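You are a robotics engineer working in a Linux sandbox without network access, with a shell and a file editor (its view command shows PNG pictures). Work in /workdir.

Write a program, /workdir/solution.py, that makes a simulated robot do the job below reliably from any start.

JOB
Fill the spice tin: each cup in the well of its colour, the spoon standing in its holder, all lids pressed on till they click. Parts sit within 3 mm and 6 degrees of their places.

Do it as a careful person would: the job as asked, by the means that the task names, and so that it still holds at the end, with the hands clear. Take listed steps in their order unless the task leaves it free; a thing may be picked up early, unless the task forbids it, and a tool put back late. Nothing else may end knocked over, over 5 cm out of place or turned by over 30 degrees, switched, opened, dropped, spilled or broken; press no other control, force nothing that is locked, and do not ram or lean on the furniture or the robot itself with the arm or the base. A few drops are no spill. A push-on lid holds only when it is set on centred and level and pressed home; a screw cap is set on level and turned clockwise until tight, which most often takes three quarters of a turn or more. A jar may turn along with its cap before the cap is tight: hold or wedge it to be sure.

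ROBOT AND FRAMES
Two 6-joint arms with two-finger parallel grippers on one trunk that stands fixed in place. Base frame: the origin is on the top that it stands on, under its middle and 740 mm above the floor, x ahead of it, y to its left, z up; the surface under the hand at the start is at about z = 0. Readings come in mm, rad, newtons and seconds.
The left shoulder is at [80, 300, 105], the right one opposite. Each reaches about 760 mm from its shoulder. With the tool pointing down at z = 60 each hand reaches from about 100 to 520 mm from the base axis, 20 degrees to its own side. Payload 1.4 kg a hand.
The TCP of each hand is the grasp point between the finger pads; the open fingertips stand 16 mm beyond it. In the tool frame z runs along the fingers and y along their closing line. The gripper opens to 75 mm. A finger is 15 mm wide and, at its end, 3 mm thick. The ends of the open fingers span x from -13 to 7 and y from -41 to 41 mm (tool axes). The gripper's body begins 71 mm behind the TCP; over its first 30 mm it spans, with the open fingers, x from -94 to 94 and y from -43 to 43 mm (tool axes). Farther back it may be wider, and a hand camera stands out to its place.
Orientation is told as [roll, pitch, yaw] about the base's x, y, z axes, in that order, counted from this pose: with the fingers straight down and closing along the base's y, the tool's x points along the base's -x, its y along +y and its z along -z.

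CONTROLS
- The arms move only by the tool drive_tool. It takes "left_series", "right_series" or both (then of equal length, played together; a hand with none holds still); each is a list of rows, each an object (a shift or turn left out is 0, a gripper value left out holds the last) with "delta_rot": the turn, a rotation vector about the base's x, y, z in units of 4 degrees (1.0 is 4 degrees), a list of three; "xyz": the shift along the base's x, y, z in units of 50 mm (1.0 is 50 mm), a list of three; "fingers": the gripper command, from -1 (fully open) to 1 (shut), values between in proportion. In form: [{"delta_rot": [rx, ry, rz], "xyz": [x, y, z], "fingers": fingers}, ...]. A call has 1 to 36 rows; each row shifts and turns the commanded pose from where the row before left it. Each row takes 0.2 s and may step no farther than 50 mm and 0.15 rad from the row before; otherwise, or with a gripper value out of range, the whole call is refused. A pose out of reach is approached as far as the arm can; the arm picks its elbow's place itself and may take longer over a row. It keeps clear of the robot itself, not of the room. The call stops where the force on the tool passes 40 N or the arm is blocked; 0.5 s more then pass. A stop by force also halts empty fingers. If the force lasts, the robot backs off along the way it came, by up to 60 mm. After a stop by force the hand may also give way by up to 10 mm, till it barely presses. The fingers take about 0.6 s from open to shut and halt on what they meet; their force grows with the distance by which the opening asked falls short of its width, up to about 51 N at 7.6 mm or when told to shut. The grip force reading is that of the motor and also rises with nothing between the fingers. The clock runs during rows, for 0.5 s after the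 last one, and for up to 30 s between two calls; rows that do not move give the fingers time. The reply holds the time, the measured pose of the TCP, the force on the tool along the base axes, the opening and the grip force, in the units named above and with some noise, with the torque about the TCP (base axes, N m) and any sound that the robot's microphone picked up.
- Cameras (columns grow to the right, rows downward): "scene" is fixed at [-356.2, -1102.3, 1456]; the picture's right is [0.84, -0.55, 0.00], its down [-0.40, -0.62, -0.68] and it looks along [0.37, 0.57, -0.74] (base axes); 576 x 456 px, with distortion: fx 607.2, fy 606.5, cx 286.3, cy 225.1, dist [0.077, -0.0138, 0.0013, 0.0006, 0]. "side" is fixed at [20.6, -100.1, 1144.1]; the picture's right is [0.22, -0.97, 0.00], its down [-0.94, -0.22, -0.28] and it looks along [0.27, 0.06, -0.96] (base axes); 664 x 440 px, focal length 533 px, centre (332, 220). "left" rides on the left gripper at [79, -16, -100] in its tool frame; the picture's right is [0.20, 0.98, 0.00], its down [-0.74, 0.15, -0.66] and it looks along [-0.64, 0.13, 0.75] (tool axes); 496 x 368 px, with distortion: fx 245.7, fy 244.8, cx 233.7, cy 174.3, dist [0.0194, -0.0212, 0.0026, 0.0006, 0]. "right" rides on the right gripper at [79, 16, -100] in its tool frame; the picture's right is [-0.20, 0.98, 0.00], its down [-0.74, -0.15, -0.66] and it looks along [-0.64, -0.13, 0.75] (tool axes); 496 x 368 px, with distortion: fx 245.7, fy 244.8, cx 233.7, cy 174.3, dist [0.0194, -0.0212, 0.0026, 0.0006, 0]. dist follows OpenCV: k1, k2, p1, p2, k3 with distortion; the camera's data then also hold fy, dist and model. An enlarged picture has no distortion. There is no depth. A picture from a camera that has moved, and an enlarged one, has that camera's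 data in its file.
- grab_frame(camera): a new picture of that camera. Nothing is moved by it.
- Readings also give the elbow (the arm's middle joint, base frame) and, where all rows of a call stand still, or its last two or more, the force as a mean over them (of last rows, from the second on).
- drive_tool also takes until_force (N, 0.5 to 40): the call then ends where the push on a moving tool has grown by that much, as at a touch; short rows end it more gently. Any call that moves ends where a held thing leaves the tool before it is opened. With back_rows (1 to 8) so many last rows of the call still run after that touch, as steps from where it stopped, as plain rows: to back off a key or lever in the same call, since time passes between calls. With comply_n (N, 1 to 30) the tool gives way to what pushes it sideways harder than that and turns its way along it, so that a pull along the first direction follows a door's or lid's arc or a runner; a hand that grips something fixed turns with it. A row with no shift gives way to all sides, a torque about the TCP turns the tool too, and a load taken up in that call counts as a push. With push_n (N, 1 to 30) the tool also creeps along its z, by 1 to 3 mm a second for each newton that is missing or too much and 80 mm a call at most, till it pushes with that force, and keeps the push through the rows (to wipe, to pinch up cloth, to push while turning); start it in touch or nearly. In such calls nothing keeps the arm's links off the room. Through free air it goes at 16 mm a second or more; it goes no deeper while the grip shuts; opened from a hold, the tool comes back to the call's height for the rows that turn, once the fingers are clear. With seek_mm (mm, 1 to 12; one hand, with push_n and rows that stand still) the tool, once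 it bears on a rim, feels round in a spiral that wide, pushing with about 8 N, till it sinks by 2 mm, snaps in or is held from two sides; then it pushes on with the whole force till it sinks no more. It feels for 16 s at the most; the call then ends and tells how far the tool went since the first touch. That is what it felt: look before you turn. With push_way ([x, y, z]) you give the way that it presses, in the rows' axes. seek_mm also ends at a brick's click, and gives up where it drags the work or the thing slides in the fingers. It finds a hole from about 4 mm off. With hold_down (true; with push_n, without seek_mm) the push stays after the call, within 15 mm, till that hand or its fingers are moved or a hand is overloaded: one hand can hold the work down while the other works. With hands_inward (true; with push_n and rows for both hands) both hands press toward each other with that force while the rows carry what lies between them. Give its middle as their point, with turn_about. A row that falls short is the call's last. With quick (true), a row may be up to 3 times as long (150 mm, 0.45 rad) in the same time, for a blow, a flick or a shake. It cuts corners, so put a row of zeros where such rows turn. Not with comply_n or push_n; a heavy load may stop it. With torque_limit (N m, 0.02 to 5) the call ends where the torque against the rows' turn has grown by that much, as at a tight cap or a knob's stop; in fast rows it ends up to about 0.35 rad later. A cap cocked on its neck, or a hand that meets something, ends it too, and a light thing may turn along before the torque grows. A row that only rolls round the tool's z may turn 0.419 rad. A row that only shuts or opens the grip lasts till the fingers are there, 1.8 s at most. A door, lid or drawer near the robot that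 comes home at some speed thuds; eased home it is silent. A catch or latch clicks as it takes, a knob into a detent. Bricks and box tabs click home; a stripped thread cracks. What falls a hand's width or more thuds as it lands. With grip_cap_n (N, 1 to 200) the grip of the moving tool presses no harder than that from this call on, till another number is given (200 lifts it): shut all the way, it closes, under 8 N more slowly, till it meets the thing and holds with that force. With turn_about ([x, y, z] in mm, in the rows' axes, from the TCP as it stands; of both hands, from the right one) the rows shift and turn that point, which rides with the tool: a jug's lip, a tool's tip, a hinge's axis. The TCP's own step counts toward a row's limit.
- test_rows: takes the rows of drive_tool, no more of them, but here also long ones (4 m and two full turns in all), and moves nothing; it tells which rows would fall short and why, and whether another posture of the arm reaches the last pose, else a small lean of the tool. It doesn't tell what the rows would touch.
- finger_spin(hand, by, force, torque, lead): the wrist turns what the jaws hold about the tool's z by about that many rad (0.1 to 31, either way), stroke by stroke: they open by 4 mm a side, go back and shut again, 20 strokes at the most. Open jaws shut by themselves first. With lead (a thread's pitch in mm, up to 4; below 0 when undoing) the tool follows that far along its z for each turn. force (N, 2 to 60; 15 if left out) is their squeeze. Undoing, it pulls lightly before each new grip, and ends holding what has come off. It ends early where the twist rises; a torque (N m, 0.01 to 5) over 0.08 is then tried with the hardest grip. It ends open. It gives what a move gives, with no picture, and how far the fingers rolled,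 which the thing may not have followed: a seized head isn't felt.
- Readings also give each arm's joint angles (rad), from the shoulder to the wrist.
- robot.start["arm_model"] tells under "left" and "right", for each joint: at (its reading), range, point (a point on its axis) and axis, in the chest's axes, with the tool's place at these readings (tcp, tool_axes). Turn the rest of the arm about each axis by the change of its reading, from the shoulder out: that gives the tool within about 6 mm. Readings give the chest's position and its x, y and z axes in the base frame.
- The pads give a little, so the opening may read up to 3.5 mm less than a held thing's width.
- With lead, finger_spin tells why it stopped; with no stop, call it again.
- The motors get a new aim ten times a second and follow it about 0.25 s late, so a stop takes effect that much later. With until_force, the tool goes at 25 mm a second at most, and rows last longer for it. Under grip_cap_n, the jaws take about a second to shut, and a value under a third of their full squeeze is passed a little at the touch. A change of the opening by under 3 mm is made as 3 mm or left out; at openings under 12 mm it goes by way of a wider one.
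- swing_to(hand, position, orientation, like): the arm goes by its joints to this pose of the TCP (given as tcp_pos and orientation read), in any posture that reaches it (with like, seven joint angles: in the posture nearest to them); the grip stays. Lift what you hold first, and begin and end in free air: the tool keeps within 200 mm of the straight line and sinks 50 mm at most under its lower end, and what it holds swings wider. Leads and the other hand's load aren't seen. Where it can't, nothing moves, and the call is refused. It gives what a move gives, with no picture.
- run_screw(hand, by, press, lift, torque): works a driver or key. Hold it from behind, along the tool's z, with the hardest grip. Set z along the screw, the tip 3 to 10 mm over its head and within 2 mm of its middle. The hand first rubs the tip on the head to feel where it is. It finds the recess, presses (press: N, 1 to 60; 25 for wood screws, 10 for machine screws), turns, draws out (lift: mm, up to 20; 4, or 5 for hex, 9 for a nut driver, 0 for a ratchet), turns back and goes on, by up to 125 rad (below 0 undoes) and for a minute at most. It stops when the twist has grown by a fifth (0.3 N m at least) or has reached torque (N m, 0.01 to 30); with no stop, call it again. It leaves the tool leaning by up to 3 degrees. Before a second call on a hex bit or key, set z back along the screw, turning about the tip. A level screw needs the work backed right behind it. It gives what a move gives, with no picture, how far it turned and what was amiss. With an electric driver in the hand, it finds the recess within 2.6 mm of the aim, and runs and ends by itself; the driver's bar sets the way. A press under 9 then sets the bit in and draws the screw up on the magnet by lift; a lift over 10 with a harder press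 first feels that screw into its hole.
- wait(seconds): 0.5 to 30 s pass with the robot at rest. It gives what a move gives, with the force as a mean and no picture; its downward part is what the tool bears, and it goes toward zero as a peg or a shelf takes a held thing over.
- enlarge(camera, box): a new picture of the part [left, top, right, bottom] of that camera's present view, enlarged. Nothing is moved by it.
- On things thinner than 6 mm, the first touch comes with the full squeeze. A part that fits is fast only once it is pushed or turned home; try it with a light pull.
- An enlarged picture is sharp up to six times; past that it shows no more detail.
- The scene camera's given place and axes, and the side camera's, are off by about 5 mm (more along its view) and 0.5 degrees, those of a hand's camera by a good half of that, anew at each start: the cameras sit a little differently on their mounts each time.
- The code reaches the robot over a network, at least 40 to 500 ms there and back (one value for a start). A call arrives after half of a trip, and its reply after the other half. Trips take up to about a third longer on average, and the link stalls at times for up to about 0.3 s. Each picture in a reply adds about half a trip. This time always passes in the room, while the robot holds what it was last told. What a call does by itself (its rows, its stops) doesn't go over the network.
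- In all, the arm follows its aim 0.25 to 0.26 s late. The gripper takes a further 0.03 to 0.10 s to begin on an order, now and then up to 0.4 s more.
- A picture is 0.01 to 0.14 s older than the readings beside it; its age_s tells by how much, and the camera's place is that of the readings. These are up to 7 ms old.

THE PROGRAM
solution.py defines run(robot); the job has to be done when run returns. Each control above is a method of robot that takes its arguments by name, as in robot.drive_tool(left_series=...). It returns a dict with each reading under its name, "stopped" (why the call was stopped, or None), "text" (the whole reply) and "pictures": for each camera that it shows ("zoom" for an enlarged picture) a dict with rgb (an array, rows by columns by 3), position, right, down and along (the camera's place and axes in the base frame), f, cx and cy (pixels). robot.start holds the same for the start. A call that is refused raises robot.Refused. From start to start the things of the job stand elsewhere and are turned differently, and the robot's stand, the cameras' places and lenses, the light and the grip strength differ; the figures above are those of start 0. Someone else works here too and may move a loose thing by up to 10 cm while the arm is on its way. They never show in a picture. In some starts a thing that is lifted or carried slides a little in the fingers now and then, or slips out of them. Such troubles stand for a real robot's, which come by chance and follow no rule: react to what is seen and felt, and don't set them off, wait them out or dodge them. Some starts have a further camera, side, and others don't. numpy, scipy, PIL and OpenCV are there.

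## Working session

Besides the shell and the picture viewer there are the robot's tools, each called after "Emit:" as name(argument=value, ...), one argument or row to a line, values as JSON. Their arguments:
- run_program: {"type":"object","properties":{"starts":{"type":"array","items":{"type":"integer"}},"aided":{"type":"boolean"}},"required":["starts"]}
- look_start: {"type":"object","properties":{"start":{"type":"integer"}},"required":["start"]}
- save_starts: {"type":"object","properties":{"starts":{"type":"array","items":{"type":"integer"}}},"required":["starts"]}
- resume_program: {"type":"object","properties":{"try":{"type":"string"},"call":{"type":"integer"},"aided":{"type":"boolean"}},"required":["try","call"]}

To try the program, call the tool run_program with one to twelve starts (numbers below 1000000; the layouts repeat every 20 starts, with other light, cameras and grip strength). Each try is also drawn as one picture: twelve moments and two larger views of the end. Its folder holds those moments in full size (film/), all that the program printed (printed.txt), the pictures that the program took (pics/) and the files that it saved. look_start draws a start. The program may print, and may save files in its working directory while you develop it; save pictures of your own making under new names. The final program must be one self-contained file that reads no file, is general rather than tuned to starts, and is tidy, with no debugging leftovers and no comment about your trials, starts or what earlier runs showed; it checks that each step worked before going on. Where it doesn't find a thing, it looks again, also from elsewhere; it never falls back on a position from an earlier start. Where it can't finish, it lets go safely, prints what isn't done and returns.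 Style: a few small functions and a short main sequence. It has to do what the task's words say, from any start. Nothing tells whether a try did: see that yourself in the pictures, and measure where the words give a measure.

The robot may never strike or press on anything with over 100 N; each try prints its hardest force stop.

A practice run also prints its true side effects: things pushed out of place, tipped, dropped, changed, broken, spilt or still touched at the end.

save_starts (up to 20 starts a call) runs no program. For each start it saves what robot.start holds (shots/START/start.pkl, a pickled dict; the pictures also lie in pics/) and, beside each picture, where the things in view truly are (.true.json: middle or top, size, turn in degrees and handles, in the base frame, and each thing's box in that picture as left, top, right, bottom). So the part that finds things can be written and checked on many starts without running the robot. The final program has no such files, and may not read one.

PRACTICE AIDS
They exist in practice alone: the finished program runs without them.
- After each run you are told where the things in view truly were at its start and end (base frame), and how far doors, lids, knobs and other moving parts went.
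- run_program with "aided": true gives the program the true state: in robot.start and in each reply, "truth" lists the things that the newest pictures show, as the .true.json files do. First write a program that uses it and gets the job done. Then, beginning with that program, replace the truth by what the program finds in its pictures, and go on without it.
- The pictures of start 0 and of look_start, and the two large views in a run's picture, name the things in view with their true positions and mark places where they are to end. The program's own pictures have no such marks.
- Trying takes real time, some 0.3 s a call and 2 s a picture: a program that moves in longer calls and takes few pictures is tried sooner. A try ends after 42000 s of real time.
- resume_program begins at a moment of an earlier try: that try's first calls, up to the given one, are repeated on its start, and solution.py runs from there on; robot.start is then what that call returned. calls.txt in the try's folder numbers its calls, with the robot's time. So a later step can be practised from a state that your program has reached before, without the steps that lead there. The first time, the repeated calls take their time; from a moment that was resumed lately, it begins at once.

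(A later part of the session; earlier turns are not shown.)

```bash
cd /workdir && cat src/g_handle.py src/h_job.py src/m_main.py
```

```text
# ---------------------------------------------------------------- planning a grasp

LEANS = ((10, 15, 20), (25,), (30,), (35,))      # of the fingers; the first are preferred
ANY_LEAN = sum(LEANS, ()) + (5,)
# How near the robot lets the left TCP come to its base, by the turn of the hand from pointing away from it.
NEAREST = (-45, -30, -15, 0, 15, 30, 45, 70), (128, 165, 182, 182, 150, 102, 116, 136)
# A thing's way from start to goal: the yaw that it asks for, if any, the fingers' lean, the pinch point in the
# tool frame, and the tool's axes at both ends.
Grasp = collections.namedtuple("Grasp", "arm start goal yaw lean pad take leave")


def hand_points(arm, opening):
    """Points on the outside of the fingers, the palm and the camera, in the tool frame."""
    z = np.array([16.5, 12, 8, 4, 0, -5, -11, -20, -30, -40])
    far, thick = -5.7 - 0.8 * (16 - z), np.interp(-z, -FINGER[3:, 2], FINGER[3:, 1])
    finger = np.vstack([np.c_[7.3 + part * (far - 7.3), thick * share, z]
                        for part, share in ((0, 0), (0, 1), (0.5, 1), (1, 0.7))])
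    corners = np.array(list(itertools.product((-1, 0, 1), repeat=3)))
    camera = [79, -16 if arm.side == "left" else 16, -100] + 14 * corners
    return np.vstack(both_fingers(finger, opening) + [camera, [0, 0, -80] + corners * [40, 45, 15]])


def room_to_robot(scene, arm, tcp, axes, lean):
    """How far the TCP stays outside the zones that the robot keeps clear round itself."""
    turn = wrap(yaw_of(axes) - bearing(tcp - arm.chain.base))
    nearest = np.interp(turn if arm is scene.left else -turn, *NEAREST) * (0.9 + lean / 100)
    return min(apart(tcp, arm.chain.base) - nearest, apart(tcp, scene.other(arm).chain.base) - 150)


def best_axes(scene, arm, thing, foot, lean, pad, opening, enough, yaw=None):
    """The reachable way to hold the thing at `foot` that leaves the hand most room, and that room.

    The fingers lean away from the arm's base or across that way; given `yaw`, roughly toward that."""
    if apart(foot, arm.chain.base) > 450 + 5 * lean:
        return None, -np.inf
    pinch, hand, options = foot + UP * thing.grip.height, hand_points(arm, opening) - pad, []
    near = [each for each in scene.things if each is not thing and apart(each.pose()[0], foot) < 170 + each.shape.radius]
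    pressing = 45 * (foot[2] > 30)          # to press on a lid, the hand is told to go nearer to the base
    for turn in range(-90, 91, 6) if yaw is None else range(-36, 37, 6):
        axes = tool_axes(turn + (bearing(foot - arm.chain.base) if yaw is None else yaw), lean)
        points = pinch + hand @ axes.T
        room = min([each.gap(points) for each in near]
                   + [points[:, 2].min() + 10, np.linalg.norm(points[:, :2], axis=1).min() - 80, enough,
                      room_to_robot(scene, arm, pinch - axes @ pad, axes, lean) - pressing])
        options.append((room - abs(turn) / 50, room, axes))
    for _, room, axes in sorted(options, key=lambda option: -option[0])[:20]:
        tcp = pinch - axes @ pad
        if all(arm.reaches(tcp + UP * rise, axes) for rise in (thing.grip.carry + 8 - foot[2], 0)):
            return axes, room
    return None, -np.inf


def plan_grasp(scene, arm, thing, start, goal, leans, yaw=None):
    """How the arm can take the thing at `start` and set it down at `goal`; None if it cannot."""
    pads, plans = thing.grip.pads, []
    for lean, (x, z) in itertools.product(leans, pads):
        pad = np.array([x, 0, z])
        leave, room = best_axes(scene, arm, thing, goal, lean, pad, thing.grip.width + 5, 6)
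        take, space = best_axes(scene, arm, thing, start, lean, pad, open_for(thing), 12, yaw)
        score = min(room, space / 2) - abs(lean - leans[0]) / 6 - pads.index((x, z)) / 3
        if room > 0.5 and space > (0.5 if thing.parent else 3):
            plans.append((score, Grasp(arm, start, goal, yaw, lean, pad, take, leave)))
            if score > 4:
                break
    return max(plans, key=lambda plan: plan[0], default=(0, None))[1]


def open_for(thing):
    """How wide the fingers open round it. Between the cups in the tin there is little room."""
    return min(thing.grip.width + (6 if thing.shape is CUP and isinstance(thing.parent, Thing) else 26), FULL_OPEN)


def room_at(scene, thing, place):
    """How far the thing would be from all others, if it stood there."""
    return min(apart(place, each.place) - each.shape.radius - thing.shape.radius
               for each in scene.loose() if each is not thing)


def free_spots(scene, thing):
    return [np.array(spot) for spot in scene.spots if room_at(scene, thing, spot) > 8]


# ---------------------------------------------------------------- handling

def park(scene, arm):
    place = np.array([300.0, 420.0 if arm is scene.left else -450.0, 140.0])
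    if np.linalg.norm(arm.place - place) > 30:
        arm.swing(place, tool_axes(0, 10))


def make_way(scene, arm):
    park(scene, scene.other(arm))


def expect(scene, arm, thing):
    """Look closely, and make sure that the thing is there and is what it seemed to be."""
    name = thing.name
    if thing not in scene.look(arm, thing):
        if thing in scene.things:
            scene.forget(thing)
        raise Trouble(f"the {name} is not to be seen")
    if thing.name != name:
        raise Trouble(f"what seemed to be {name} is {thing.name}")


def holds(arm, thing):
    return -4 < arm.width - thing.grip.width < 3


def pinch_place(thing, grasp):
    """Where the TCP is when it pinches the thing."""
    return thing.pose()[0] + UP * thing.grip.height - grasp.take @ grasp.pad


def headroom(thing):
    """How far over its pinch the hand hovers."""
    return thing.grip.carry - thing.pose()[0][2]


def hover(scene, thing, grasp):
    """Come over the thing, look, and plan the grasp anew, till the plan stays the same."""
    arm, leans = grasp.arm, (grasp.lean, grasp.lean + 5, grasp.lean + 10)
    make_way(scene, arm)
    for _ in range(4):
        arm.swing(pinch_place(thing, grasp) + UP * headroom(thing), grasp.take, opening=open_for(thing))
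        expect(scene, arm, thing)
        was, grasp = grasp, plan_grasp(scene, arm, thing, thing.pose()[0], grasp.goal, leans, grasp.yaw)
        if grasp is None:
            break
        note("hover", thing.name, grasp.start - was.start, grasp.lean, arm.shift)
        if apart(grasp.start, was.start) < 15 and np.linalg.norm(rotvec(grasp.take @ was.take.T)) < 0.25:
            return grasp
    raise Trouble(f"the {thing.name} is not where the {arm.side} hand can take it")


def straddle(scene, thing, grasp):
    """Bring the open fingers down on both sides of the thing."""
    arm = grasp.arm

    def miss():
        return (arm.place - pinch_place(thing, grasp)) @ turned(yaw_of(arm.axes))

    for _ in range(5):
        arm.land(pinch_place(thing, grasp) + UP * 18, grasp.take, headroom(thing) - 28)
        expect(scene, arm, thing)
        note("over", thing.name, miss(), arm.shift[2])
        if apart(thing.pose()[0], grasp.start) > 20:
            raise Trouble(f"the {thing.name} is not where it was")
        if (np.abs(miss()[:2]) < [1.8, 2.5]).all():
            break
    arm.lift(-miss()[2])
    note("down", miss())
    if np.linalg.norm(miss()) > 3.5:
        arm.settle(pinch_place(thing, grasp), grasp.take, headroom(thing) - 10, 1.5)
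    if miss()[2] > 4:
        raise Trouble(f"the fingers do not come down round the {thing.name}")


def pick(scene, thing, grasp):
    arm, grasp = grasp.arm, hover(scene, thing, grasp)
    straddle(scene, thing, grasp)
    arm.grip(0, grip_cap_n=30 if thing.shape is CUP else 200)
    if not holds(arm, thing):
        arm.grip(open_for(thing))
        raise Trouble(f"the fingers missed the {thing.name}")
    hold(thing, grasp)
    scene.look(arm, thing)
    note("gripped", arm.width, thing.parent.place - grasp.pad, np.degrees(rotvec(thing.parent.axes)))
    arm.lift(headroom(thing))
    check_hold(scene, arm)
    note("lifted", thing.parent.place - grasp.pad, np.degrees(rotvec(thing.parent.axes)))


def hold(thing, grasp):
    """From now on the thing rides between the arm's fingers."""
    arm = grasp.arm
    pinch = Body(arm.local(thing.world(UP * thing.grip.height)), parent=arm)
    thing.attach(pinch)
    pinch.place[1] = 0
    pinch.axes = rot(np.cross(thing.axes[:, 2], thing.axes[:, 2] * [1, 0, 1]))
    if isinstance(thing, Spoon):         # the pinch turns its bowl flat to the pads
        thing.shape, thing.axes = SPOON, thing.axes @ turned(wrap(yaw_of(arm.axes) + 90 - yaw_of(thing.pose()[1]), 180))
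    arm.held, arm.grasp, arm.clicked = thing, grasp, False


def check_hold(scene, arm, target=None):
    """Look, and make sure that the held thing is still held, and that its target shows."""
    seen = scene.look(arm, target and arm.held)
    if arm.held not in seen or not holds(arm, arm.held):
        raise Trouble(f"the {arm.held.name} is no longer held properly")
    if target and target not in seen:
        scene.forget(target)
        raise Trouble(f"the {target.name} is not where it was")


def holding_pose(arm, foot, axes):
    """The tool pose, close to `axes`, in which the held thing stands upright on `foot`."""
    place, own = arm.held.pose()
    axes = rot(np.cross(axes @ arm.axes.T @ own[:, 2], UP)) @ axes
    return foot - axes @ arm.local(place), axes


def carry(arm, goal, axes):
    arm.swing(*holding_pose(arm, at_height(goal, arm.held.grip.carry + 3), axes))


def let_go(arm, parent, opening):
    arm.grip(opening)
    arm.held.attach(parent)
    arm.held = None


def rise_clear(scene, arm):
    """Raise the hand above all that stands about."""
    top = max([60] + [thing.pose()[0][2] + thing.shape.height for thing in scene.packed()])
    lacking = top + 19 - arm.world(hand_points(arm, arm.width))[:, 2].min()
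    if lacking > 3:
        arm.lift(lacking)


def set_down(scene, arm, foot, axes):
    """Stand the held thing on a tray or on the table, at about `foot`."""
    thing = arm.held
    carry(arm, foot, axes)
    scene.look(arm)
    places = [foot + [x, y, 0] for x, y in itertools.product(range(-12, 13, 3), repeat=2)]
    foot = max(places, key=lambda place: min(room_at(scene, thing, place), 14) - apart(place, foot) / 10)
    if room_at(scene, thing, foot) < 4:
        raise Trouble(f"there is no room for the {thing.name}")
    arm.land(*holding_pose(arm, foot - 3 * UP, axes), thing.grip.carry - foot[2])
    let_go(arm, None, open_for(thing))
    thing.place, thing.axes = at_height(thing.place, foot[2]), turned(yaw_of(thing.axes))
    rise_clear(scene, arm)
    expect(scene, arm, thing)


def put_away(scene, arm):
    """Stand the held thing where it came from, or on the nearest free spot."""
    thing, grasp = arm.held, arm.grasp
    spots = free_spots(scene, thing) + [grasp.start] * (room_at(scene, thing, grasp.start) > 4)
    for spot in sorted(spots, key=lambda spot: apart(spot, grasp.start)):
        axes, room = best_axes(scene, arm, thing, spot, grasp.lean, grasp.pad, open_for(thing), 12, yaw_of(grasp.take))
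        if room > 3:
            return set_down(scene, arm, spot, axes)
    raise Trouble(f"there is nowhere to stand the {thing.name}")


def carry_over(scene, arm, goal):
    carry(arm, goal, arm.grasp.leave)
    check_hold(scene, arm, scene.tin)
    note("top", arm.held.pose()[0] - goal, np.degrees(arm.held.pose()[1][:2, 2]))


def insert(scene, arm, base, seat, depth, within, look):
    """Lower the held thing on to its seat, a place in the frame of `base` that lies `depth` below its mouth."""
    def miss():
        return arm.held.pose()[0] - base.world(seat)

    for attempt in range(8):
        above = base.world(seat) + UP * (depth + 6)
        arm.settle(*holding_pose(arm, above, arm.grasp.leave), arm.held.grip.carry - above[2], 0.7 * within)
        note("settled", miss())
        look()
        note("mouth", miss(), np.degrees(arm.held.pose()[1][:2, 2]), true(scene, arm.held))
        if np.hypot(*miss()[:2]) < within * (1 + attempt / 6):
            arm.lift(-miss()[2] - 4)
            look()
            note("sunk", miss(), np.degrees(arm.held.pose()[1][:2, 2]), arm.force, true(scene, arm.held))
            if miss()[2] < 0.6 * depth and np.hypot(*miss()[:2]) < 3:
                return
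        if arm.clicked:
            return
    raise Trouble(f"the {arm.held.name} does not go in")


# ---------------------------------------------------------------- finding things

SWEEP = [(250, -270, -70), (290, -130, -70), (310, 40, -70), (330, -40, 70), (310, 150, 70), (260, 320, 70)]


def lookouts(arm, shift=(0, 0)):
    """Poses from which the arm's camera overlooks its side of the table."""
    places = [(np.array([x + shift[0], arm.chain.base[1] + y + shift[1], 135]), yaw) for x, y, yaw in SWEEP]
    return [(place, tool_axes(yaw, 8)) for place, yaw in places
            if place[1] < 480 and arm.reaches(place, tool_axes(yaw, 8))]


def survey(scene):
    """Sweep each camera over the table: once to see how it sits on its hand, and back to see what is where."""
    for arm in (scene.right, scene.left):
        make_way(scene, arm)
        stations, views = lookouts(arm), []
        for place, axes in stations[1:]:
            arm.swing(place, axes)
            views.append(scene.frame(arm))
        balance(arm, views)
        calibrate(arm, views)
        for place, axes in stations[::-1]:
            arm.swing(place, axes)
            scene.look(arm)
            scene.spots |= {spot for spot in Plan(scene.frame(arm), 0).bare_table() if 170 < spot[0] < 450}
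        note("mount", arm.mount, np.degrees(rotvec(arm.skew)), arm.shift)
    on_tray = [thing.place for thing in scene.loose() if thing.place[1] > find(scene, "tin").place[1] + 100]
    scene.spots |= {tuple(((a + b) / 2).round()) for a, b in itertools.combinations_with_replacement(on_tray, 2)}
    note("survey", len(scene.things), [thing.name for thing in scene.things if thing.proof < 1])


def search(scene, name):
    """Look from place after place, beginning near where such a thing was last seen."""
    stations = [(arm, *pose) for arm in (scene.right, scene.left) if not arm.held
                for shift in ((0, 0), (-70, 65), (30, -60)) for pose in lookouts(arm, shift)]
    for arm, place, axes in sorted(stations, key=lambda each: apart(each[1], scene.last_seen.get(name, scene.right.place))):
        if arm.reaches(place, axes):
            make_way(scene, arm)
            arm.swing(place, axes, opening=FULL_OPEN)
            scene.look(arm)
            note("search", name, place)
            if scene.known(name):
                return
    raise Trouble(f"the {name} is not to be found")


def find(scene, name):
    """A loose thing of that name, well seen and near the right arm. If none is known, the cameras search for one."""
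    if not scene.known(name):
        search(scene, name)
    return min(scene.known(name), key=lambda thing: apart(thing.place, scene.right.chain.base) - 300 * min(thing.proof, 1.5))


def relay(scene, thing, goal, leans):
    """If it helps, move the thing to a free spot from which the right hand can take it to its goal."""
    def awkward(spot):
        right, left = apart(spot, scene.right.chain.base), apart(spot, scene.left.chain.base)
        return max(right, left - 60) + 2 * max(240 - right, 0) - 3 * min(room_at(scene, thing, spot), 30)

    for spot in sorted(free_spots(scene, thing), key=awkward)[:5]:
        for arm in (scene.left, scene.right) if plan_grasp(scene, scene.right, thing, spot, goal, leans) else ():
            grasp = plan_grasp(scene, arm, thing, thing.place, spot, ANY_LEAN)
            if grasp:
                note("relay", thing.name, thing.place, spot, grasp.lean, arm.side)
                pick(scene, thing, grasp)
                set_down(scene, arm, spot, arm.grasp.leave)
                return True
    return False


def astray(scene, name):
    """The thing of that name that an earlier try has left in the tin, if there is one."""
    return next((thing for thing in scene.packed(name) if not thing.seated), None)


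def fetch(scene, name, goal):
    """Pick a thing up with the right hand, in such a way that it can be set down at `goal`."""
    thing = astray(scene, name) or find(scene, name)
    for leans in LEANS:
        grasp = plan_grasp(scene, scene.right, thing, thing.pose()[0], goal, leans)
        if grasp is None and thing.parent is None and relay(scene, thing, goal, leans):
            grasp = plan_grasp(scene, scene.right, thing, thing.place, goal, ANY_LEAN)
        if grasp:
            note("fetch", name, thing.pose()[0], grasp.lean)
            pick(scene, thing, grasp)
            return thing
    raise Trouble(f"there is no way to move the {name}")


# ---------------------------------------------------------------- the steps

def sits_right(thing, seat):
    """Whether a thing that has just been seen is upright at its seat, a place in its parent's frame."""
    off, tilt = thing.place - seat, np.degrees(np.hypot(*thing.axes[:2, 2]))
    note("seated", thing.name, off, tilt, true(None, thing))
    if np.hypot(*off[:2]) < 3.5 and off[2] < 3.5 and tilt < 6:
        thing.place, thing.axes, thing.seated = at_height(thing.place, seat[2]), turned(yaw_of(thing.axes)), True
    return thing.seated


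def check_seat(scene, arm, thing, seat):
    rise_clear(scene, arm)
    if thing not in scene.look(arm, thing) or not sits_right(thing, seat):
        raise Trouble(f"the {thing.name} does not sit right")


def review(scene, name, base, seat):
    """Look from elsewhere at a thing that an earlier try has left in the tin, and return it."""
    thing = astray(scene, name)
    if thing:
        thing.attach(base)
        thing.place, thing.axes = at_height(thing.place, min(thing.place[2], seat[2] + 3)), turned(yaw_of(thing.axes))
        make_way(scene, scene.right)
        overlook(scene, scene.right, thing, thing.pose()[0], 50)
    return thing


def sits_after_all(scene, name, seat):
    thing = review(scene, name, find(scene, "tin"), seat)
    return thing is not None and sits_right(thing, seat)


def overlook(scene, arm, thing, point, least, yaw=None):
    """Look at a thing from at least so far before and above a point of it, toward `yaw` or away from the base."""
    yaw = bearing(point - arm.chain.base) if yaw is None else yaw
    for distance in range(least, 340, 10):
        tcp = at_height(point - distance * heading(yaw), np.clip(distance + 10, 145, 190))
        if arm.reaches(tcp, tool_axes(yaw, 33)):
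            break
    arm.swing(tcp, tool_axes(yaw, 33))
    expect(scene, arm, thing)


def watch(scene, arm, helper):
    """See the held spoon's handle and the holder from two sides, since one camera cannot tell depth finely enough."""
    spoon, tin, views = arm.held, scene.tin, [scene.frame(arm), scene.frame(helper)]
    points = np.vstack([spoon.corners(4), tin.world(HOLDER + 12 * heading(np.arange(0, 360, 30)) - 10 * UP)])
    near, far = ((scene.close_up(view, points) + [view])[0] for view in views)
    support = fit([views[1], far], [tin], {tin: ([0, 0, 1], [1, 1, 0])}, scene.things)
    pinch, handle = spoon.parent, Thing("handle", HANDLE, np.zeros(3), parent=spoon)
    for _ in range(2):
        arm.adjust(-seek(near, tin, scene.things, 10))
        was, sight = pinch.place, unit(pinch.place - near.place)
        support.update(fit([brass_only(near), brass_only(far)], [handle], {pinch: ([3] * 3, [10] * 3)}, [tin],
                           blurs=(8, 6, 5, 4, 3, 3, 2, 2, 1, 1, 0.5)))
        deeper = sight * (sight @ (pinch.place - was))        # an error of the arm rather than of the grip
        pinch.place = pinch.place - deeper
        arm.adjust(arm.axes @ deeper)
    note("watch", np.array(list(support.values())) * 100, arm.shift)
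    if min(support.values()) < 0.5 or not holds(arm, spoon):
        raise Trouble("the spoon is not seen at its holder")


def plan_spoon(scene, spoon, goal):
    """No hand can take the spoon over from the other, so one has to lean far enough to reach both ends."""
    for lean, (arm, yaw) in itertools.product(range(15, 70, 5), ((scene.left, -90), (scene.right, 90))):
        grasp = plan_grasp(scene, arm, spoon, spoon.pose()[0], goal, (lean,), yaw + yaw_of(spoon.pose()[1]))
        if grasp:
            return grasp
    raise Trouble("there is no way to move the spoon")


def fetch_spoon(scene):
    """Pick the spoon up, unless a hand holds it already; return the arm that has it."""
    for arm in (scene.left, scene.right):
        if arm.held:
            return arm
    spoon = astray(scene, "spoon") or find(scene, "spoon")
    grasp = plan_spoon(scene, spoon, find(scene, "tin").world(HOLDER - 10 * UP))
    make_way(scene, grasp.arm)
    overlook(scene, grasp.arm, spoon, spoon.pose()[0], 50)
    pick(scene, spoon, grasp)
    return grasp.arm


def stand_spoon(scene):
    """One hand sets the handle into the mouth of the holder and lets it slide home; the other one watches."""
    seat = at_height(HOLDER, 12)
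    if sits_after_all(scene, "spoon", seat):
        return
    arm = fetch_spoon(scene)
    spoon, grasp, helper, tin = arm.held, arm.grasp, scene.other(arm), find(scene, "tin")
    make_way(scene, arm)
    overlook(scene, arm, tin, tin.world(HOLDER), 170)
    mouth = tin.world(HOLDER)
    carry(arm, mouth, grasp.leave)
    overlook(scene, helper, tin, mouth, 170, yaw_of(grasp.leave) + (72 if helper is scene.right else -66))
    arm.adjust(tin.world(HOLDER) - mouth)           # both hands now count from the same mouth
    scene.last_look.pop(arm)
    arm.land(*holding_pose(arm, at_height(tin.world(HOLDER), 58), grasp.leave), spoon.grip.carry - 58)
    watch(scene, arm, helper)
    short = 0.7 * heading(yaw_of(grasp.leave) - yaw_of(tin.axes))       # a tip that meets the rim slides outward
    insert(scene, arm, tin, HOLDER - 6 * UP - short, 5, 0.9, lambda: watch(scene, arm, helper))
    let_go(arm, tin, 15)
    spoon.place = seat
    rise_clear(scene, arm)
    check_seat(scene, helper, spoon, seat)
    park(scene, helper)


def seat_cup(scene, name):
    arm, tin, seat = scene.right, find(scene, "tin"), WELLS[name] + UP * 4
    if sits_after_all(scene, name, seat):
        return
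    cup = fetch(scene, name, tin.world(seat))
    carry_over(scene, arm, tin.world(seat))
    insert(scene, arm, tin, seat, 7.7, 1.3, lambda: check_hold(scene, arm, tin))
    let_go(arm, tin, 61)
    check_seat(scene, arm, cup, seat)


def press_on(scene, name, base, seat, depth):
    """Set a lid on, let go of its knob, and press beside the knob till it clicks."""
    arm, tin, lid = scene.right, find(scene, "tin"), astray(scene, name)
    if not (lid and arm.clicked):
        review(scene, name, base, seat)
        lid = fetch(scene, name, base.world(seat))
        carry_over(scene, arm, base.world(seat))
        insert(scene, arm, base, seat + UP, depth, 1.0, lambda: check_hold(scene, arm, tin))
        let_go(arm, base, lid.grip.width + 6)
        arm.lift(-6)
        arm.press((10, 16, 22, 28, 33))
        rise_clear(scene, arm)
    if not arm.clicked:
        raise Trouble(f"the {name} did not click")
    lid.parent, lid.place, lid.axes, lid.seated = base, seat, np.eye(3), True


def close_cup(scene, name):
    press_on(scene, "lid", scene.packed(name)[0], UP * 37, 4)


def close_tin(scene):
    press_on(scene, "big lid", scene.tin, UP * 41, 8)


# ---------------------------------------------------------------- the job

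def recover(scene, arm, keep_spoon):
    """After a trouble: note what has slipped out, raise the hand, and stand down what it still holds."""
    thing = arm.held
    if thing and (arm.clicked or not holds(arm, thing)):
        over_tin = scene.tin and apart(thing.pose()[0], scene.tin.place) < TIN.radius
        let_go(arm, scene.tin if over_tin else None, thing.grip.width + 5)
        if not over_tin:
            scene.forget(thing)
    rise_clear(scene, arm)
    if arm.held:
        arm.lift(max(headroom(thing), 0))
        if not (keep_spoon and thing.name == "spoon"):
            put_away(scene, arm)
    elif thing:
        scene.look(arm)


def attempt(label, action, *arguments):
    """Tell whether the action came off."""
    try:
        action(*arguments)
        return True
    except Trouble as trouble:
        note("TROUBLE", f"{label}: {trouble}")
        return False


def persist(scene, label, step, *arguments):
    """Do a step, trying again after troubles; tell whether it got done."""
    for tries_left in range(5, -1, -1):
        if attempt(label, step, scene, *arguments):
            note("DONE", label)
            return True
        for arm in (scene.left, scene.right):
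            if not any(attempt("recovering", recover, scene, arm, tries_left > 0) for _ in range(3)):
                return False
    return False


def park_both(scene):
    park(scene, scene.left)
    park(scene, scene.right)


def job_steps():
    return ([("the survey", survey), ("the spoon", stand_spoon)]
            + [(f"the {name} cup", seat_cup, name) for name in WELLS]
            + [(f"the lid of the {name} cup", close_cup, name) for name in WELLS]
            + [("the big lid", close_tin)])


def run(robot):
    scene, steps = Scene(robot), job_steps()
    while steps and persist(scene, *steps[0]):
        steps.pop(0)
    persist(scene, "parking", park_both)
    print("Not done: " + ", ".join(step[0] for step in steps) if steps else "The tin is filled and closed.")
```

```bash
cd /workdir && cat src/c_things.py src/d_sight.py src/e_spot.py src/f_scene.py src/z_dev.py
```

```text
# ---------------------------------------------------------------- the things

# A shape has its origin in the middle of its foot. Rings are round edges: (x, y, z, radius, side), where side
# is 0 for all round, 1 for the near side alone and -1 for the far side. Tubes are its bulk: (x, y, bottom, top,
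# inner radius, outer radius). Posts are tubes whose sides show.
Shape = collections.namedtuple("Shape", "rings tubes posts radius height grip")
# The height and the width at which a thing is pinched, the points (x, z in the tool frame) that may pinch it, and
# the height at which its foot travels: above all that it passes over, even as the arm sags.
Grip = collections.namedtuple("Grip", "height width pads carry")
TRAY = 4.0
WELLS = {"turmeric": np.zeros(3), "urad": 61.3 * heading(-30), "mustard": 61.3 * heading(30),
         "chilli": 61.3 * heading(-90), "cumin": 61.3 * heading(-150), "fennel": 61.3 * heading(90),
         "masoor": 61.3 * heading(150)}          # in the order of the instruction sheet
HOLDER = np.array([82.2, 0.0, 29.3])              # the mouth of the spoon's holder
TIN = Shape([(x, y, 11.7, 25.7, 0) for x, y, _ in WELLS.values()]
            + [(0, 0, 50, 96, 0), (0, 0, 50, 95, 0), (82.2, 0, 28.6, 3.25, 0), (82.2, 0, 29, 5.5, -1)],
            [(0, 0, 0, 50, 95, 96)], [(82.2, 0, 12, 28.5, 0, 5.8)], 96, 50, None)
CUP = Shape([(0, 0, 42, 28, 0), (0, 0, 42, 26.5, 0)], [(0, 0, 0, 42, 0, 28)], [], 28, 42,
            Grip(38.5, 56, [(-1, 10), (-3.5, 10), (-5.5, 10), (1.5, 10)], 78))
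LID = Shape([(0, 0, 6, 29, 0), (0, 0, 3.6, 25.3, 0), (0, 0, 6.8, 4.6, 1), (0, 0, 23.5, 5.65, -1)], [],
            [(0, 0, 11, 22.5, 0, 6)], 29, 24, Grip(17, 12, [(1, 10)], 80))
BIG_LID = Shape([(0, 0, 30.4, 85.2, 0), (0, 0, 28, 95.3, -1), (0, 0, 12.3, 96.2, 1), (0, 0, 9.5, 98.2, 1),
                 (0, 0, 31.4, 11.1, 1), (0, 0, 51.5, 12.2, -1)], [(0, 0, 0, 28, 88, 95.3)],
                [(0, 0, 35, 50.5, 0, 12.6)], 100, 52, Grip(43, 25, [(1, 10)], 98))
SPOON = Shape([(0, 0, 0, 2.5, 1)], [(0, 0, 36, 51, 0, 2)], [(0, 0, 0, 32, 0, 2.5)], 8, 53, Grip(43, 6, [(-2, 7)], 72))
HANDLE = SPOON._replace(rings=[(0, 0, 0, 2, 1)], tubes=[], posts=[(0, 0, 0.6, 25, 0, 2.5)])
SPOON_IN_STAND = SPOON._replace(rings=[(0, 0, 0, 6.8, 1), (0, 0, 15.9, 3.76, 0), (0, 0, 15.9, 6.8, -1)],
                                posts=[(0, 0, 0, 15.5, 0, 6.8), (0, 0, 16, 32, 0, 2.5)])
BOWL, BOWL_SIZE = np.array([-2.1, 0, 42.9]), np.array([4.7, 7.5, 10.1])    # half an ellipsoid, hollow toward -x
FINGER = np.array([[-39.4, 1, -26.1], [-5.7, 0, 15.9], [6.7, 0, 16], [7.2, 2.7, 17.1], [7.3, 7.7, -11],
                   [7.3, 19.6, -39.4]])           # outline from the camera's side; y counts from the pad


def both_fingers(points, opening):
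    return [(points + [0, opening / 2, 0]) * [1, side, 1] for side in (1, -1)]


def stroke(start, end, count):
    """Points along a straight edge, and its direction at each."""
    parts = (np.arange(count)[:, None] + 0.7) / (count + 0.4)
    return start + parts * (end - start), np.tile(unit(end - start), (count, 1))


class Thing(Body):
    def __init__(self, name, shape, place, axes=np.eye(3), parent=None, light=0.0):
        super().__init__(place, axes, parent)
        self.name, self.shape, self.grip = name, shape, shape and shape.grip
        self.light = light       # of a cup: its brightness in the view that gave it its name
        self.proof = 0.0         # how much of it has matched, summed over all views
        self.seated = False      # whether it has been seen to sit right in the tin

    def corners(self, margin):
        """Points all round its foot and its top."""
        circle = (self.shape.radius + margin) * heading(np.arange(0, 360, 30))
        return self.world(np.vstack([circle, circle + UP * self.shape.height]))

    def overlaps(self, other):
        """Whether the two stand where both cannot."""
        mine, theirs = self.pose()[0], other.pose()[0]
        return abs(mine[2] - theirs[2]) < 20 and apart(mine, theirs) < self.shape.radius + other.shape.radius - 12

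    def gap(self, points):
        """How near the points come to it, or to the room under it."""
        points, gaps = self.local(points), []
        for x, y, _, top, inner, outer in self.shape.tubes + self.shape.posts:
            reach = np.linalg.norm(points[:, :2] - [x, y], axis=1)
            aside, above = np.maximum(inner - reach, reach - outer), points[:, 2] - top
            gaps.append(np.where((aside > 0) & (above > 0), np.hypot(aside, above), np.maximum(aside, above)).min())
        return min(gaps)

    def edges(self, eye):
        """Points and directions of the edges that may show from `eye`; all in the thing's frame."""
        found = []
        for x, y, z, radius, side in self.shape.rings:
            angles = np.linspace(-180, 180, int(12 * np.sqrt(radius)), endpoint=False)
            angles = angles[side * heading(angles)[:, 0] >= 0.45 * abs(side)] + bearing(eye - [x, y, 0])
            found.append(([x, y, z] + radius * heading(angles), heading(angles + 90)))
        for x, y, bottom, top, _, radius in self.shape.posts:
            for side in radius * heading(bearing(eye - [x, y, 0]) + np.array([-90, 90])):
                found.append(stroke(side + [x, y, bottom], side + [x, y, top], int((top - bottom) / 2) + 1))
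        return [np.vstack(part) for part in zip(*found)]

    def hides(self, points, eye, margin):
        """Which points it hides from `eye`, if it were thicker by `margin`."""
        points, eye = self.local(points), self.local(eye)
        hidden, rays = np.zeros(len(points), bool), eye - points
        for x, y, bottom, top, inner, outer in self.shape.tubes + self.shape.posts:
            ends = (np.array([[bottom - margin], [top + margin]]) - points[:, 2]) / (rays[:, 2] + 1e-6)
            first, last = np.sort(np.clip(ends, 0, 1), axis=0)
            start, way = points[:, :2] - [x, y], rays[:, :2]
            closest = np.clip(-(start * way).sum(1) / (way * way).sum(1), first, last)
            reach = np.linalg.norm(start + np.array([closest, first, last])[..., None] * way, axis=2)
            hidden |= (last > first) & (reach[0] < outer + margin) & (reach.max(0) > inner + margin)
        return hidden


class Spoon(Thing):
    def edges(self, eye):
        """Those of its handle, the rim of its bowl, and the outline of the bowl's back."""
        found, circle = [super().edges(eye)], heading(np.arange(0, 360, 12))[:, :2]
        for facing in (np.array([1, 0, 0]), unit((eye - BOWL) / BOWL_SIZE)):
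            across = unit(np.cross(facing, UP))
            points = circle @ [across, np.cross(across, facing)]
            points = points[(points[:, 0] >= 0) & (points[:, 2] > -0.9)]
            found.append((BOWL + points * BOWL_SIZE, unit(np.cross(facing, points) * BOWL_SIZE)))
        return [np.vstack(part) for part in zip(*found)]


class Fingers(Thing):
    def __init__(self, arm):
        super().__init__("fingers", None, np.zeros(3), parent=arm)

    def edges(self, eye):
        found = [stroke(start, end, count) for outline in both_fingers(FINGER, self.parent.width)
                 for start, end, count in zip(outline, outline[1:], (12, 3, 2, 8, 10))]
        return [np.vstack(part) for part in zip(*found)]


# ---------------------------------------------------------------- pictures

class View(Body):
    """A picture from a hand's camera. It is good for as long as that hand stands still."""

    def __init__(self, arm, picture):
        axes = Rotation.from_matrix(np.array([picture[key] for key in ("right", "down", "along")]).T).as_matrix()
        super().__init__((picture["position"] - arm.read_tcp) @ arm.read_axes + arm.mount,
                         arm.read_axes.T @ axes, arm)
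        self.focal = np.array([picture["f"], picture.get("fy", picture["f"])])
        self.centre = np.array([picture["cx"], picture["cy"]]) - 0.5
        self.rgb = np.minimum(picture["rgb"] * arm.gain / 255, 1)
        self.size = self.rgb.shape[1::-1]
        if "dist" in picture:
            lens = np.vstack([np.c_[np.diag(self.focal), self.centre], UP])
            maps = cv2.initUndistortRectifyMap(lens, np.array(picture["dist"]), None, lens, self.size, cv2.CV_32F)
            self.rgb = np.clip(cv2.remap(self.rgb, *maps, cv2.INTER_CUBIC, borderMode=cv2.BORDER_REPLICATE), 0, 1)
        self.lab = cv2.cvtColor(self.rgb, cv2.COLOR_RGB2Lab)
        self.free = self.past_hand()

    def past_hand(self):
        """Mask of the pixels that the camera's own gripper does not cover."""
        free = np.ones(self.size[::-1], np.uint8)
        finger = np.vstack([FINGER, [[7, 0, -62], [7, 30, -62], [-60, 0, -50]]])
        palm = np.array([[-60, -150, -38], [-60, 150, -38], [0, 150, -90], [0, -150, -90]])
        for part in both_fingers(finger, self.parent.width) + [palm]:
            cv2.fillConvexPoly(free, cv2.convexHull(self.pixels(self.parent.world(part)).astype(np.int32)), 0)
        rim = 2 * int(self.focal[0] / 130) + 3
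        return cv2.erode(free, np.ones((rim, rim)), borderValue=0).astype(np.float32)

    def pixels(self, points):
        local = self.local(points)
        return local[..., :2] / np.maximum(local[..., 2:], 1) * self.focal + self.centre

    def shows(self, points):
        return sample(self.free, self.pixels(points)[None])[0] > 0.9


def sample(image, pixels):
    return cv2.remap(image, pixels.astype(np.float32), None, cv2.INTER_LINEAR)


def open_edges(view, thing, things):
    """The thing's edges that nothing hides in the view."""
    eye, axes = view.pose()[0], thing.pose()[1]
    points, ways = thing.edges(thing.local(eye))
    points = thing.world(points)
    seen = view.shows(points)
    for other in things:
        seen &= ~other.hides(points, eye, -0.4 if other is thing else 0.8)
    return points[seen], ways[seen] @ axes.T


def edge_errors(view, points, ways, blur):
    """How far the picture's edges lie beside these, how sure that is, and which way that is measured."""
    local = view.local(points)
    across = unit(np.cross(ways, points - view.pose()[0]))
    spots = view.pixels(points)
    along = unit(view.pixels(points + 0.1 * ways) - spots)
    normal = along[:, ::-1] * [1, -1]
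    scale = ((view.pixels(points + 0.1 * across) - spots) * normal).sum(1) / 0.1      # pixels to a mm
    spread = np.maximum(blur * np.abs(scale), 0.6)[:, None]
    steps = np.arange(-(3 * spread.max() + 2).round(), 3 * spread.max() + 2, 0.5)
    lines = spots[:, None] + steps[:, None] * normal[:, None]
    colours = sum(sample(view.lab, lines + k * along[:, None]) for k in (-1, 0, 1)) / 3
    slope = 2 * np.linalg.norm(gaussian_filter1d(colours, 1.2, axis=1, order=1), axis=2)
    left, middle, right = slope[:, :-2], slope[:, 1:-1], slope[:, 2:]
    peak = (middle > left) & (middle >= right) & (sample(view.free, lines[:, 1:-1]) > 0.9)
    where = steps[1:-1] + 0.25 * np.clip((left - right) / np.minimum(left + right - 2 * middle, -1e-6), -1, 1)
    weight = peak * middle ** 2 / (middle ** 2 + 9) * np.exp(-0.5 * (where / spread) ** 2)
    total = weight.sum(1)
    return (weight * where).sum(1) / (total + 1e-9) / scale, total / (total + 0.15), across


def fit(views, things, freedom, screens=(), blurs=(3, 2.2, 1.6, 1.2, 0.9, 0.7, 0.5, 0.4, 0.4)):
    """Move bodies till the things' edges match the views; tell for each thing how much of it and its load matches.

    `freedom` gives, for each body that may move, how unsure its turn and its place are."""
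    sure = np.concatenate([1 / (np.r_[np.radians(turn), shift] + 1e-5) ** 2 for turn, shift in freedom.values()])
    moved, support = np.zeros(len(sure)), {}
    for blur in blurs:
        normal, pull = np.diag(sure), -sure * moved
        support = {thing: np.zeros(2) for thing in things}
        for view, thing in itertools.product(views, things):
            points, ways = open_edges(view, thing, screens)
            if len(points) < 3:
                continue
            errors, weights, across = edge_errors(view, points, ways, blur)
            for carrier in filter(thing.rides_on, things):
                support[carrier] += weights.sum(), len(points)
            rows = np.hstack([(int(thing.rides_on(body)) - view.rides_on(body)) * leverage(body, points, across)
                              for body in freedom])
            weights = weights / (0.5 + blur) ** 2
            normal += rows.T @ (weights[:, None] * rows)
            pull += rows.T @ (weights * errors)
        step = np.linalg.solve(normal, pull)
        moved += step
        for body, change in zip(freedom, step.reshape(-1, 6)):
            body.axes, body.place = rot(change[:3]) @ body.axes, body.place + change[3:]
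    return {thing: matched / max(count, 25) for thing, (matched, count) in support.items()}


def poses(bodies):
    return {body: (body.place, body.axes) for body in bodies}


def put(saved):
    for body, pose in saved.items():
        body.place, body.axes = pose


def leverage(body, points, across):
    """How a turn and a shift of the body, in its parent's axes, move points along `across`."""
    axes = np.eye(3) if body.parent is None else body.parent.pose()[1]
    return np.hstack([np.cross(points - body.pose()[0], across) @ axes, across @ axes])


def seek(view, thing, screens, reach):
    """The shift across the line of sight, up to `reach`, that lays a thing's edges best on those of the picture."""
    points, ways = open_edges(view, thing, screens)
    if len(points) < 10:
        return np.zeros(3)
    sight = unit(points.mean(0) - view.pose()[0])
    aside, steps = unit(np.cross(sight, UP)), np.linspace(-reach, reach, 61)
    shifts = np.array(list(itertools.product(steps, steps))) @ [aside, np.cross(aside, sight)]
    normal = 1.5 * unit(view.pixels(points + 0.1 * ways) - view.pixels(points))[:, ::-1] * [1, -1]
    spots, smooth = view.pixels(points + shifts[:, None]), cv2.GaussianBlur(view.lab, None, 1)
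    strength = ((sample(smooth, spots + normal) - sample(smooth, spots - normal)) ** 2).sum(2)
    return shifts[np.argmax((strength / (strength + 50) * sample(view.free, spots)).sum(1))]


def calibrate(arm, views):
    """Find where the camera truly sits, from the outline of the fingers in pictures of different scenes."""
    view = views[-1]
    view.lab = cv2.cvtColor(np.max([each.rgb for each in views], axis=0), cv2.COLOR_RGB2Lab)
    view.free, before = np.ones_like(view.free), view.place
    fit([view], [Fingers(arm)], {view: ([0, 0, 0], [4, 4, 4])}, blurs=(5, 5, 4, 3, 2, 1.5, 1, 0.7, 0.5))
    arm.mount = arm.mount + view.place - before


# ---------------------------------------------------------------- spotting things

CELL = 1.5          # mm to a pixel of a plan
TINTS = {"turmeric": (0.32, -1.55, -0.25), "masoor": (0.66, -0.57, -0.3), "chilli": (1.14, -0.22, -0.65),
         "urad": (0.06, -0.13, -0.35), "mustard": (0.12, -0.04, -1.5), "cumin": (0.35, -0.39, -1.05),
         "fennel": (-0.13, -0.6, -0.6), "tray": (0, 0, -0.7), "wood": (0.21, -0.32, -0.35)}
< truncated lines 265-378 >
...in ([WELLS[each[0]] for each in best], [each[1] for each in best]))
    yaw = np.angle(np.vdot(wells - wells.mean(), places - places.mean()))
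    middle = places.mean() - wells.mean() * np.exp(1j * yaw)
    return Thing("tin", TIN, [middle.real, middle.imag, 0], rot(UP * yaw))


def spot_rim(plan, tin):
    """The tin, by its rim alone, near where it was; it is taken not to have turned."""
    score = plan.roundness(95.5) * (np.linalg.norm(plan.points - tin.place, axis=2) < 140)
    place = plan.points.reshape(-1, 3)[score.argmax()]
    return Thing("tin", TIN, at_height(place, 0), tin.axes) if score.max() > 0.5 else None


def spot_small_things(plan):
    """Lids by their black knobs, and the spoon as a small patch that is yellower than wood."""
    found, light = [], plan.tint[..., 2]
    for place, width, area, tint, around in plan.blobs(cv2.morphologyEx(light, cv2.MORPH_BLACKHAT, disc(42)) > 0.6):
        if tint[2] < -1.2 and np.abs(tint[:2]).max() < 0.25 and tint[2] + 0.7 < around[2]:
            if 9 < width < 17.5 and area < 560:
                found.append(Thing("lid", LID, at_height(plan.lowered(place, TRAY + 17), TRAY)))
            elif 19 < width < 37 and area < 2000:
                found.insert(0, Thing("big lid", BIG_LID, at_height(plan.lowered(place, TRAY + 43), TRAY)))
    for place, width, area, tint, around in plan.blobs(brassiness(plan.tint) > 0.42):
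        if width < 26 and 70 < area < 1100 and tint[1] > -1.25 and around[1] > -0.6:
            found.append(Spoon("spoon", SPOON_IN_STAND, at_height(plan.lowered(place, TRAY + 40), TRAY)))
    return found


# ---------------------------------------------------------------- what is where

FARTHEST = 515.0          # x of the hands' reach; what shows beyond it is drawn on the instruction sheet


class Scene:
    """What the hands' cameras have seen so far."""

    def __init__(self, robot):
        self.robot, self.things, self.tin = robot, [], None
        self.left, self.right = Arm(robot, "left"), Arm(robot, "right")
        self.spots = set()           # places on the table and the left tray where a thing can be stood
        self.last_seen = {}          # by name: where a thing that has been lost was last seen
        self.last_look = {}          # for each arm: its place, and where it saw which loose things

    def other(self, arm):
        return self.right if arm is self.left else self.left

    def loose(self, name=None):
        return [thing for thing in self.things if thing.parent is None and name in (None, thing.name)]

    def packed(self, name=None):
        return [thing for thing in self.things
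                if thing.parent is not None and thing.rides_on(self.tin) and name in (None, thing.name)]

    def known(self, name):
        return [thing for thing in self.loose(name) if thing.proof]

    def forget(self, thing):
        """Note that a thing is lost. A tin with something in it stays in the scene till it is seen again."""
        thing.proof, self.last_seen[thing.name] = 0, thing.pose()[0]
        if not (thing is self.tin and self.packed()):
            self.things.remove(thing)

    def frame(self, arm):
        return View(arm, self.robot.grab_frame(camera=arm.side)["pictures"][arm.side])

    def close_up(self, view, points):
        """An enlarged picture of the part of a view that holds the points, in a list; none if they fill the view."""
        pixels, size = view.pixels(points), np.array(view.size)
        half = size * max((np.ptp(pixels, axis=0) / size).max() / 2, 0.1)
        if half[0] > 0.4 * size[0]:
            return []
        middle = np.clip((pixels.min(0) + pixels.max(0)) / 2, half, size - half)
        box = [int(value) for value in np.r_[middle - half, middle + half]]
        return [View(view.parent, self.robot.enlarge(camera=view.parent.side, box=box)["pictures"]["zoom"])]

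    def look(self, arm, closely=None):
        """Take a picture, bring the scene and the arm's pose up to date, and return the things that it shows."""
        arm.foresee()
        view, before = self.frame(arm), poses(self.things + [arm])
        shown = self.spot(view)
        shown += [thing for thing in self.loose() if thing not in shown and (
            apart(arm.place, thing.place) < thing.shape.radius + 20 or (closely and closely.rides_on(thing)))]
        shown += self.packed() * (self.tin in shown) + [arm.held] * bool(arm.held)
        views = [view] + (self.close_up(view, closely.corners(12)) if closely in shown else [])
        main = closely if closely in self.loose() else self.tin
        if main in shown and main in before:
            support = self.best_fit(views, shown, main, before[main], 4 if main is closely else 1)
        else:
            support = fit(views, shown, self.freedom(arm, shown), self.things)
        seen = [thing for thing in shown if support[thing] > 0.4]
        if main in shown and main not in seen:          # that casts doubt on the rest
            seen = [thing for thing in seen if support[thing] > 0.6 or thing is arm.held]
        standing = [thing for thing in seen if thing.parent is None]
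        put({body: pose for body, pose in before.items() if body not in seen + [arm] * bool(standing)})
        for thing in self.loose():
            if thing in seen:
                thing.proof += support[thing]
            elif thing not in before or self.is_gone(thing, view, seen):
                self.forget(thing)
        self.tin = next(iter(self.loose("tin")), None)
        self.straighten(arm, standing)
        return seen

    def best_fit(self, views, shown, main, was, least):
        """Fit from at least so many guesses, and from more while the match is poor: edges can be taken for each other."""
        view, arm, freedom = views[0], views[0].parent, self.freedom(views[0].parent, shown)

        def as_spotted(stretch):
            eye = view.pose()[0]
            arm.place = arm.place + UP * stretch * (eye - main.place)[2]
            for thing in set(shown) & set(self.loose()):
                thing.place = thing.place + at_height(stretch * (thing.place - eye), 0)

        def as_before(tilt):
            put({main: was, arm: (arm.place, rot(tilt) @ arm.axes)})
            shift = seek(brass_only(view) if main.name == "spoon" else view, main, self.things, 24)
            main.place, arm.place = main.place + at_height(shift, 0), arm.place - shift[2] * UP

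        guesses = [(as_spotted, 0), (as_before, 0 * UP), (as_spotted, -0.07), (as_spotted, 0.07)]
        start, results = poses(freedom), []
        for guess, amount in guesses + [(as_before, 0.05 * heading(way)) for way in range(0, 360, 90)]:
            put(start)
            guess(amount)
            support = fit(views, shown, freedom, self.things)
            results.append(((support[main] + np.mean(list(support.values()))) / 2, support, poses(freedom)))
            match, support, best = max(results, key=lambda result: result[0])
            if len(results) >= least and match > 0.55:
                break
        put(best)
        return support

    def freedom(self, arm, shown):
        """How unsure the turn and the place of the hand and of each shown thing are."""
        tilt = min(0.2 + 2 * arm.moved(), 4)
        freedom = {arm: ([tilt, tilt, 0], [0, 0, 2 * tilt])}
        for thing in shown:
            if thing is arm.held:
                freedom[thing.parent] = [1, 1.5, 1], [2, 0.7, 2]
            elif thing.parent is None:
                freedom[thing] = [0, 0, 3 * (thing.name in ("tin", "spoon"))], [6, 6, 0]
            elif not thing.seated:
                freedom[thing] = [3, 3, 0], [2, 2, 3]
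            elif thing.shape is CUP:
                freedom[thing] = [0, 0, 0], [0.7, 0.7, 0]
        return freedom

    def spot(self, view):
        """The loose things that a view seems to show, put where it shows them; new ones join the scene."""
        low, high = Plan(view, 12), Plan(view, 46)
        cups, filled = high.discs(27.2), [thing.name for thing in self.packed()]
        tin = spot_tin([each for each in low.discs(25.7) if each[0] not in filled]
                       + [each for each in cups if each[0] in filled])
        tin = tin or (self.tin and spot_rim(Plan(view, 50), self.tin))
        spotted = [self.enter(tin, 1000)] if tin else []
        self.tin = next(iter(self.loose("tin")), None)
        cups = [Thing(name, CUP, at_height(place, TRAY), light=light) for name, place, light in cups]
        for thing in cups + spot_small_things(low):
            top = thing.world(UP * thing.shape.height)[None]
            known = spotted + [each for each in self.things if each.parent or each is self.tin]
            if thing.place[0] < FARTHEST and not any(
                    each.overlaps(thing) or each.hides(top, low.eye, 3)[0] for each in known):
                spotted.append(self.enter(thing, 1000 if thing.name == "spoon" else 45))
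        return spotted

    def enter(self, thing, reach):
        """The known thing that a spotted one is, or else that one. A cup is named by its least shaded view."""
        for known in sorted(self.loose(), key=lambda each: apart(each.place, thing.place)):
            if apart(known.place, thing.place) < (reach if known.name == thing.name else 28 * (known.shape is thing.shape)):
                known.place, known.axes = at_height(thing.place, known.place[2]), thing.axes
                known.light, known.name = max((known.light, known.name), (thing.light, thing.name))
                return known
        self.things.append(thing)
        return thing

    def is_gone(self, thing, view, seen):
        """Whether a thing that the view does not show ought to have been in it."""
        points, eye = thing.corners(3), view.pose()[0]
        plain = (unit(eye - thing.place)[2] > 0.7 and view.shows(points).all()
                 and not any(each.hides(points, eye, 3).any() for each in self.things if each is not thing))
        return thing is not self.tin and (plain or any(each.overlaps(thing) for each in seen))

    def straighten(self, arm, seen):
        """Correct the hand's yaw by how standing things seem to drift sideways as it travels."""
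        was, places = self.last_look.get(arm, (None, {}))
        drifts = [thing.place - places[thing] for thing in seen if thing in places]
        if drifts and np.linalg.norm(np.median(drifts, axis=0)) < 4 + 0.1 * apart(arm.place, was):
            sideways = np.cross(UP, arm.place - was)
            gain = arm.yaw_doubt / (arm.yaw_doubt * sideways @ sideways + 3.0 ** 2)
            turn = rot(UP * gain * (sideways @ np.median(drifts, axis=0)))
            arm.yaw_doubt = arm.yaw_doubt * (1 - gain * sideways @ sideways) + 0.002 ** 2
            for body in [arm] + seen:
                body.place, body.axes = arm.place + turn @ (body.place - arm.place), turn @ body.axes
        arm.learn(min(sum(thing.shape.radius for thing in seen) / 100, 1))
        self.last_look[arm] = arm.place, {thing: thing.place for thing in seen}


import pickle
LOG=[]
class Spy:
    """dev only: records every call"""
    def __init__(s,robot): s.r=robot; s.start=robot.start; s.Refused=robot.Refused; s.tag=''; s.scene=None; s.n=0; s.first=0
    def __getattr__(s,name):
        f=getattr(s.r,name)
        def call(**kw):
            r=f(**kw);s.n+=1;SPY[0]=s
            st=snap(s.scene) if name=='grab_frame' and s.scene else None
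            LOG.append(dict(name=name,kw=kw,tag=s.tag,r={k:v for k,v in r.items()},state=st))
            if r.get('stopped') or (name=='drive_tool' and any(w in r['text'].lower() for w in('click','sound','thud','heard'))): note('REPLY',r.get('stopped'),r.get('heard'))
            return r
        return call
    def save(s,**extra):
        for l in LOG:
            for p in (l['r'].get('pictures') or {}).values(): p['rgb']=cv2.imencode('.png',p['rgb'])[1]
        b=pickle.dumps(dict(log=LOG,start=s.start,first=s.first,**extra))
        for i in range(0,len(b),35000000): open('log%02d.part'%(i//35000000),'wb').write(b[i:i+35000000])
SPY=[None]
def snap(S):
    ix={id(t):i for i,t in enumerate(S.things)}
    def par(t):
        p=t.parent
        return None if p is None else ix[id(p)] if id(p) in ix else (p.parent.side,p.place.copy(),p.axes.copy())
    return dict(spots=set(S.spots),more=[(t.light,t.proof,t.seated) for t in S.things],gain={a.side:a.gain for a in(S.left,S.right)},things=[(t.name,t.place.copy(),t.axes.copy(),par(t)) for t in S.things],arms={a.side:(a.skew,a.shift,a.mount,a.yaw_doubt,a.slack.copy(),(S.last_look.get(a,[None])[0],a.looked)) for a in(S.left,S.right)},sums={a.side:a.tilt_sums.copy() for a in(S.left,S.right)})
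def note(*a):
    t=' '.join(map(str,['[%d]'%(SPY[0].n if SPY[0] else 0),*[np.round(x,1).tolist() if isinstance(x,(np.ndarray,float)) else x for x in a]]))
    if SPY[0]: open('notes.txt','a').write(t+'\n')
    if not SPY[0] or a[0] in('TROUBLE','END'): print(t[:150],flush=True)
def restore(S,st):
    A={'left':S.left,'right':S.right};S.things=[]
    for n,p,a,par in st['things']:
        sh={'tin':TIN,'lid':LID,'big lid':BIG_LID,'spoon':SPOON}.get(n,CUP);S.things.append(Thing(n,sh,p,a) if n!='spoon' else Spoon(n,SPOON if par is not None else SPOON_IN_STAND,p,a))
    for a in A.values(): a.held=None
    S.spots=st.get('spots',set())
    for i,t in enumerate(S.things): t.light,t.proof,t.seated=st['more'][i] if 'more' in st else (0.,2.,isinstance(st['things'][i][3],int))
    for t,(n,p,a,par) in zip(S.things,st['things']):
        if isinstance(par,int): t.parent=S.things[par]
        elif par: t.parent=Body(par[1],par[2],A[par[0]]);A[par[0]].held=t
    S.tin=next(iter(S.loose('tin')),None)
    for s,a in A.items():
        a.skew,a.shift,a.mount,a.yaw_doubt,a.slack,ll=st['arms'][s];a.place,a.axes=a.read_tcp+a.shift,a.skew@a.read_axes
        S.last_look.pop(a,None)
        if 'gain' in st: a.gain=st['gain'][s]
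        a.looked=np.full(6,np.inf) if ll[1] is None else ll[1]
        if ll[0] is not None: S.last_look[a]=(ll[0],{})
        a.tilt_sums=st['sums'][s].copy() if 'sums' in st else np.r_[np.c_[1e3*np.eye(2),np.zeros((2,6)),1e3*rotvec(a.skew)[:2]],1e6*np.eye(8,9)[2:]]
def begin(robot):
    robot=Spy(robot)
    if 'STATE' in globals(): robot.start={**STATE['start'],**robot.start};robot.n=robot.first=STATE['call']
    S=Scene(robot);robot.scene=S
    if 'STATE' in globals(): restore(S,STATE['state'])
    return robot,S
def true(S,thing):
    T=[l['r'] for l in LOG[-3:] if 'truth' in l['r']]
    if not T: return ''
    T=T[-1]['truth'];tin=[t for t in T if t['name']=='round spice tin']
    if not tin: return ''
    c,A=np.array(tin[0]['centre']),turned(tin[0]['yaw']+90)
    L=sorted([t for t in T if thing.name in t['name'].replace('clear ','') and apart(t['centre'],c)<110],key=lambda t:apart(t['centre'],thing.pose()[0]))[:1]
    return ' '.join('TRUE %s z%g t%s'%(((t['centre']-c)@A)[:2].round(1).tolist(),t['foot_top_z'][0],t.get('tilt')) for t in L)
```

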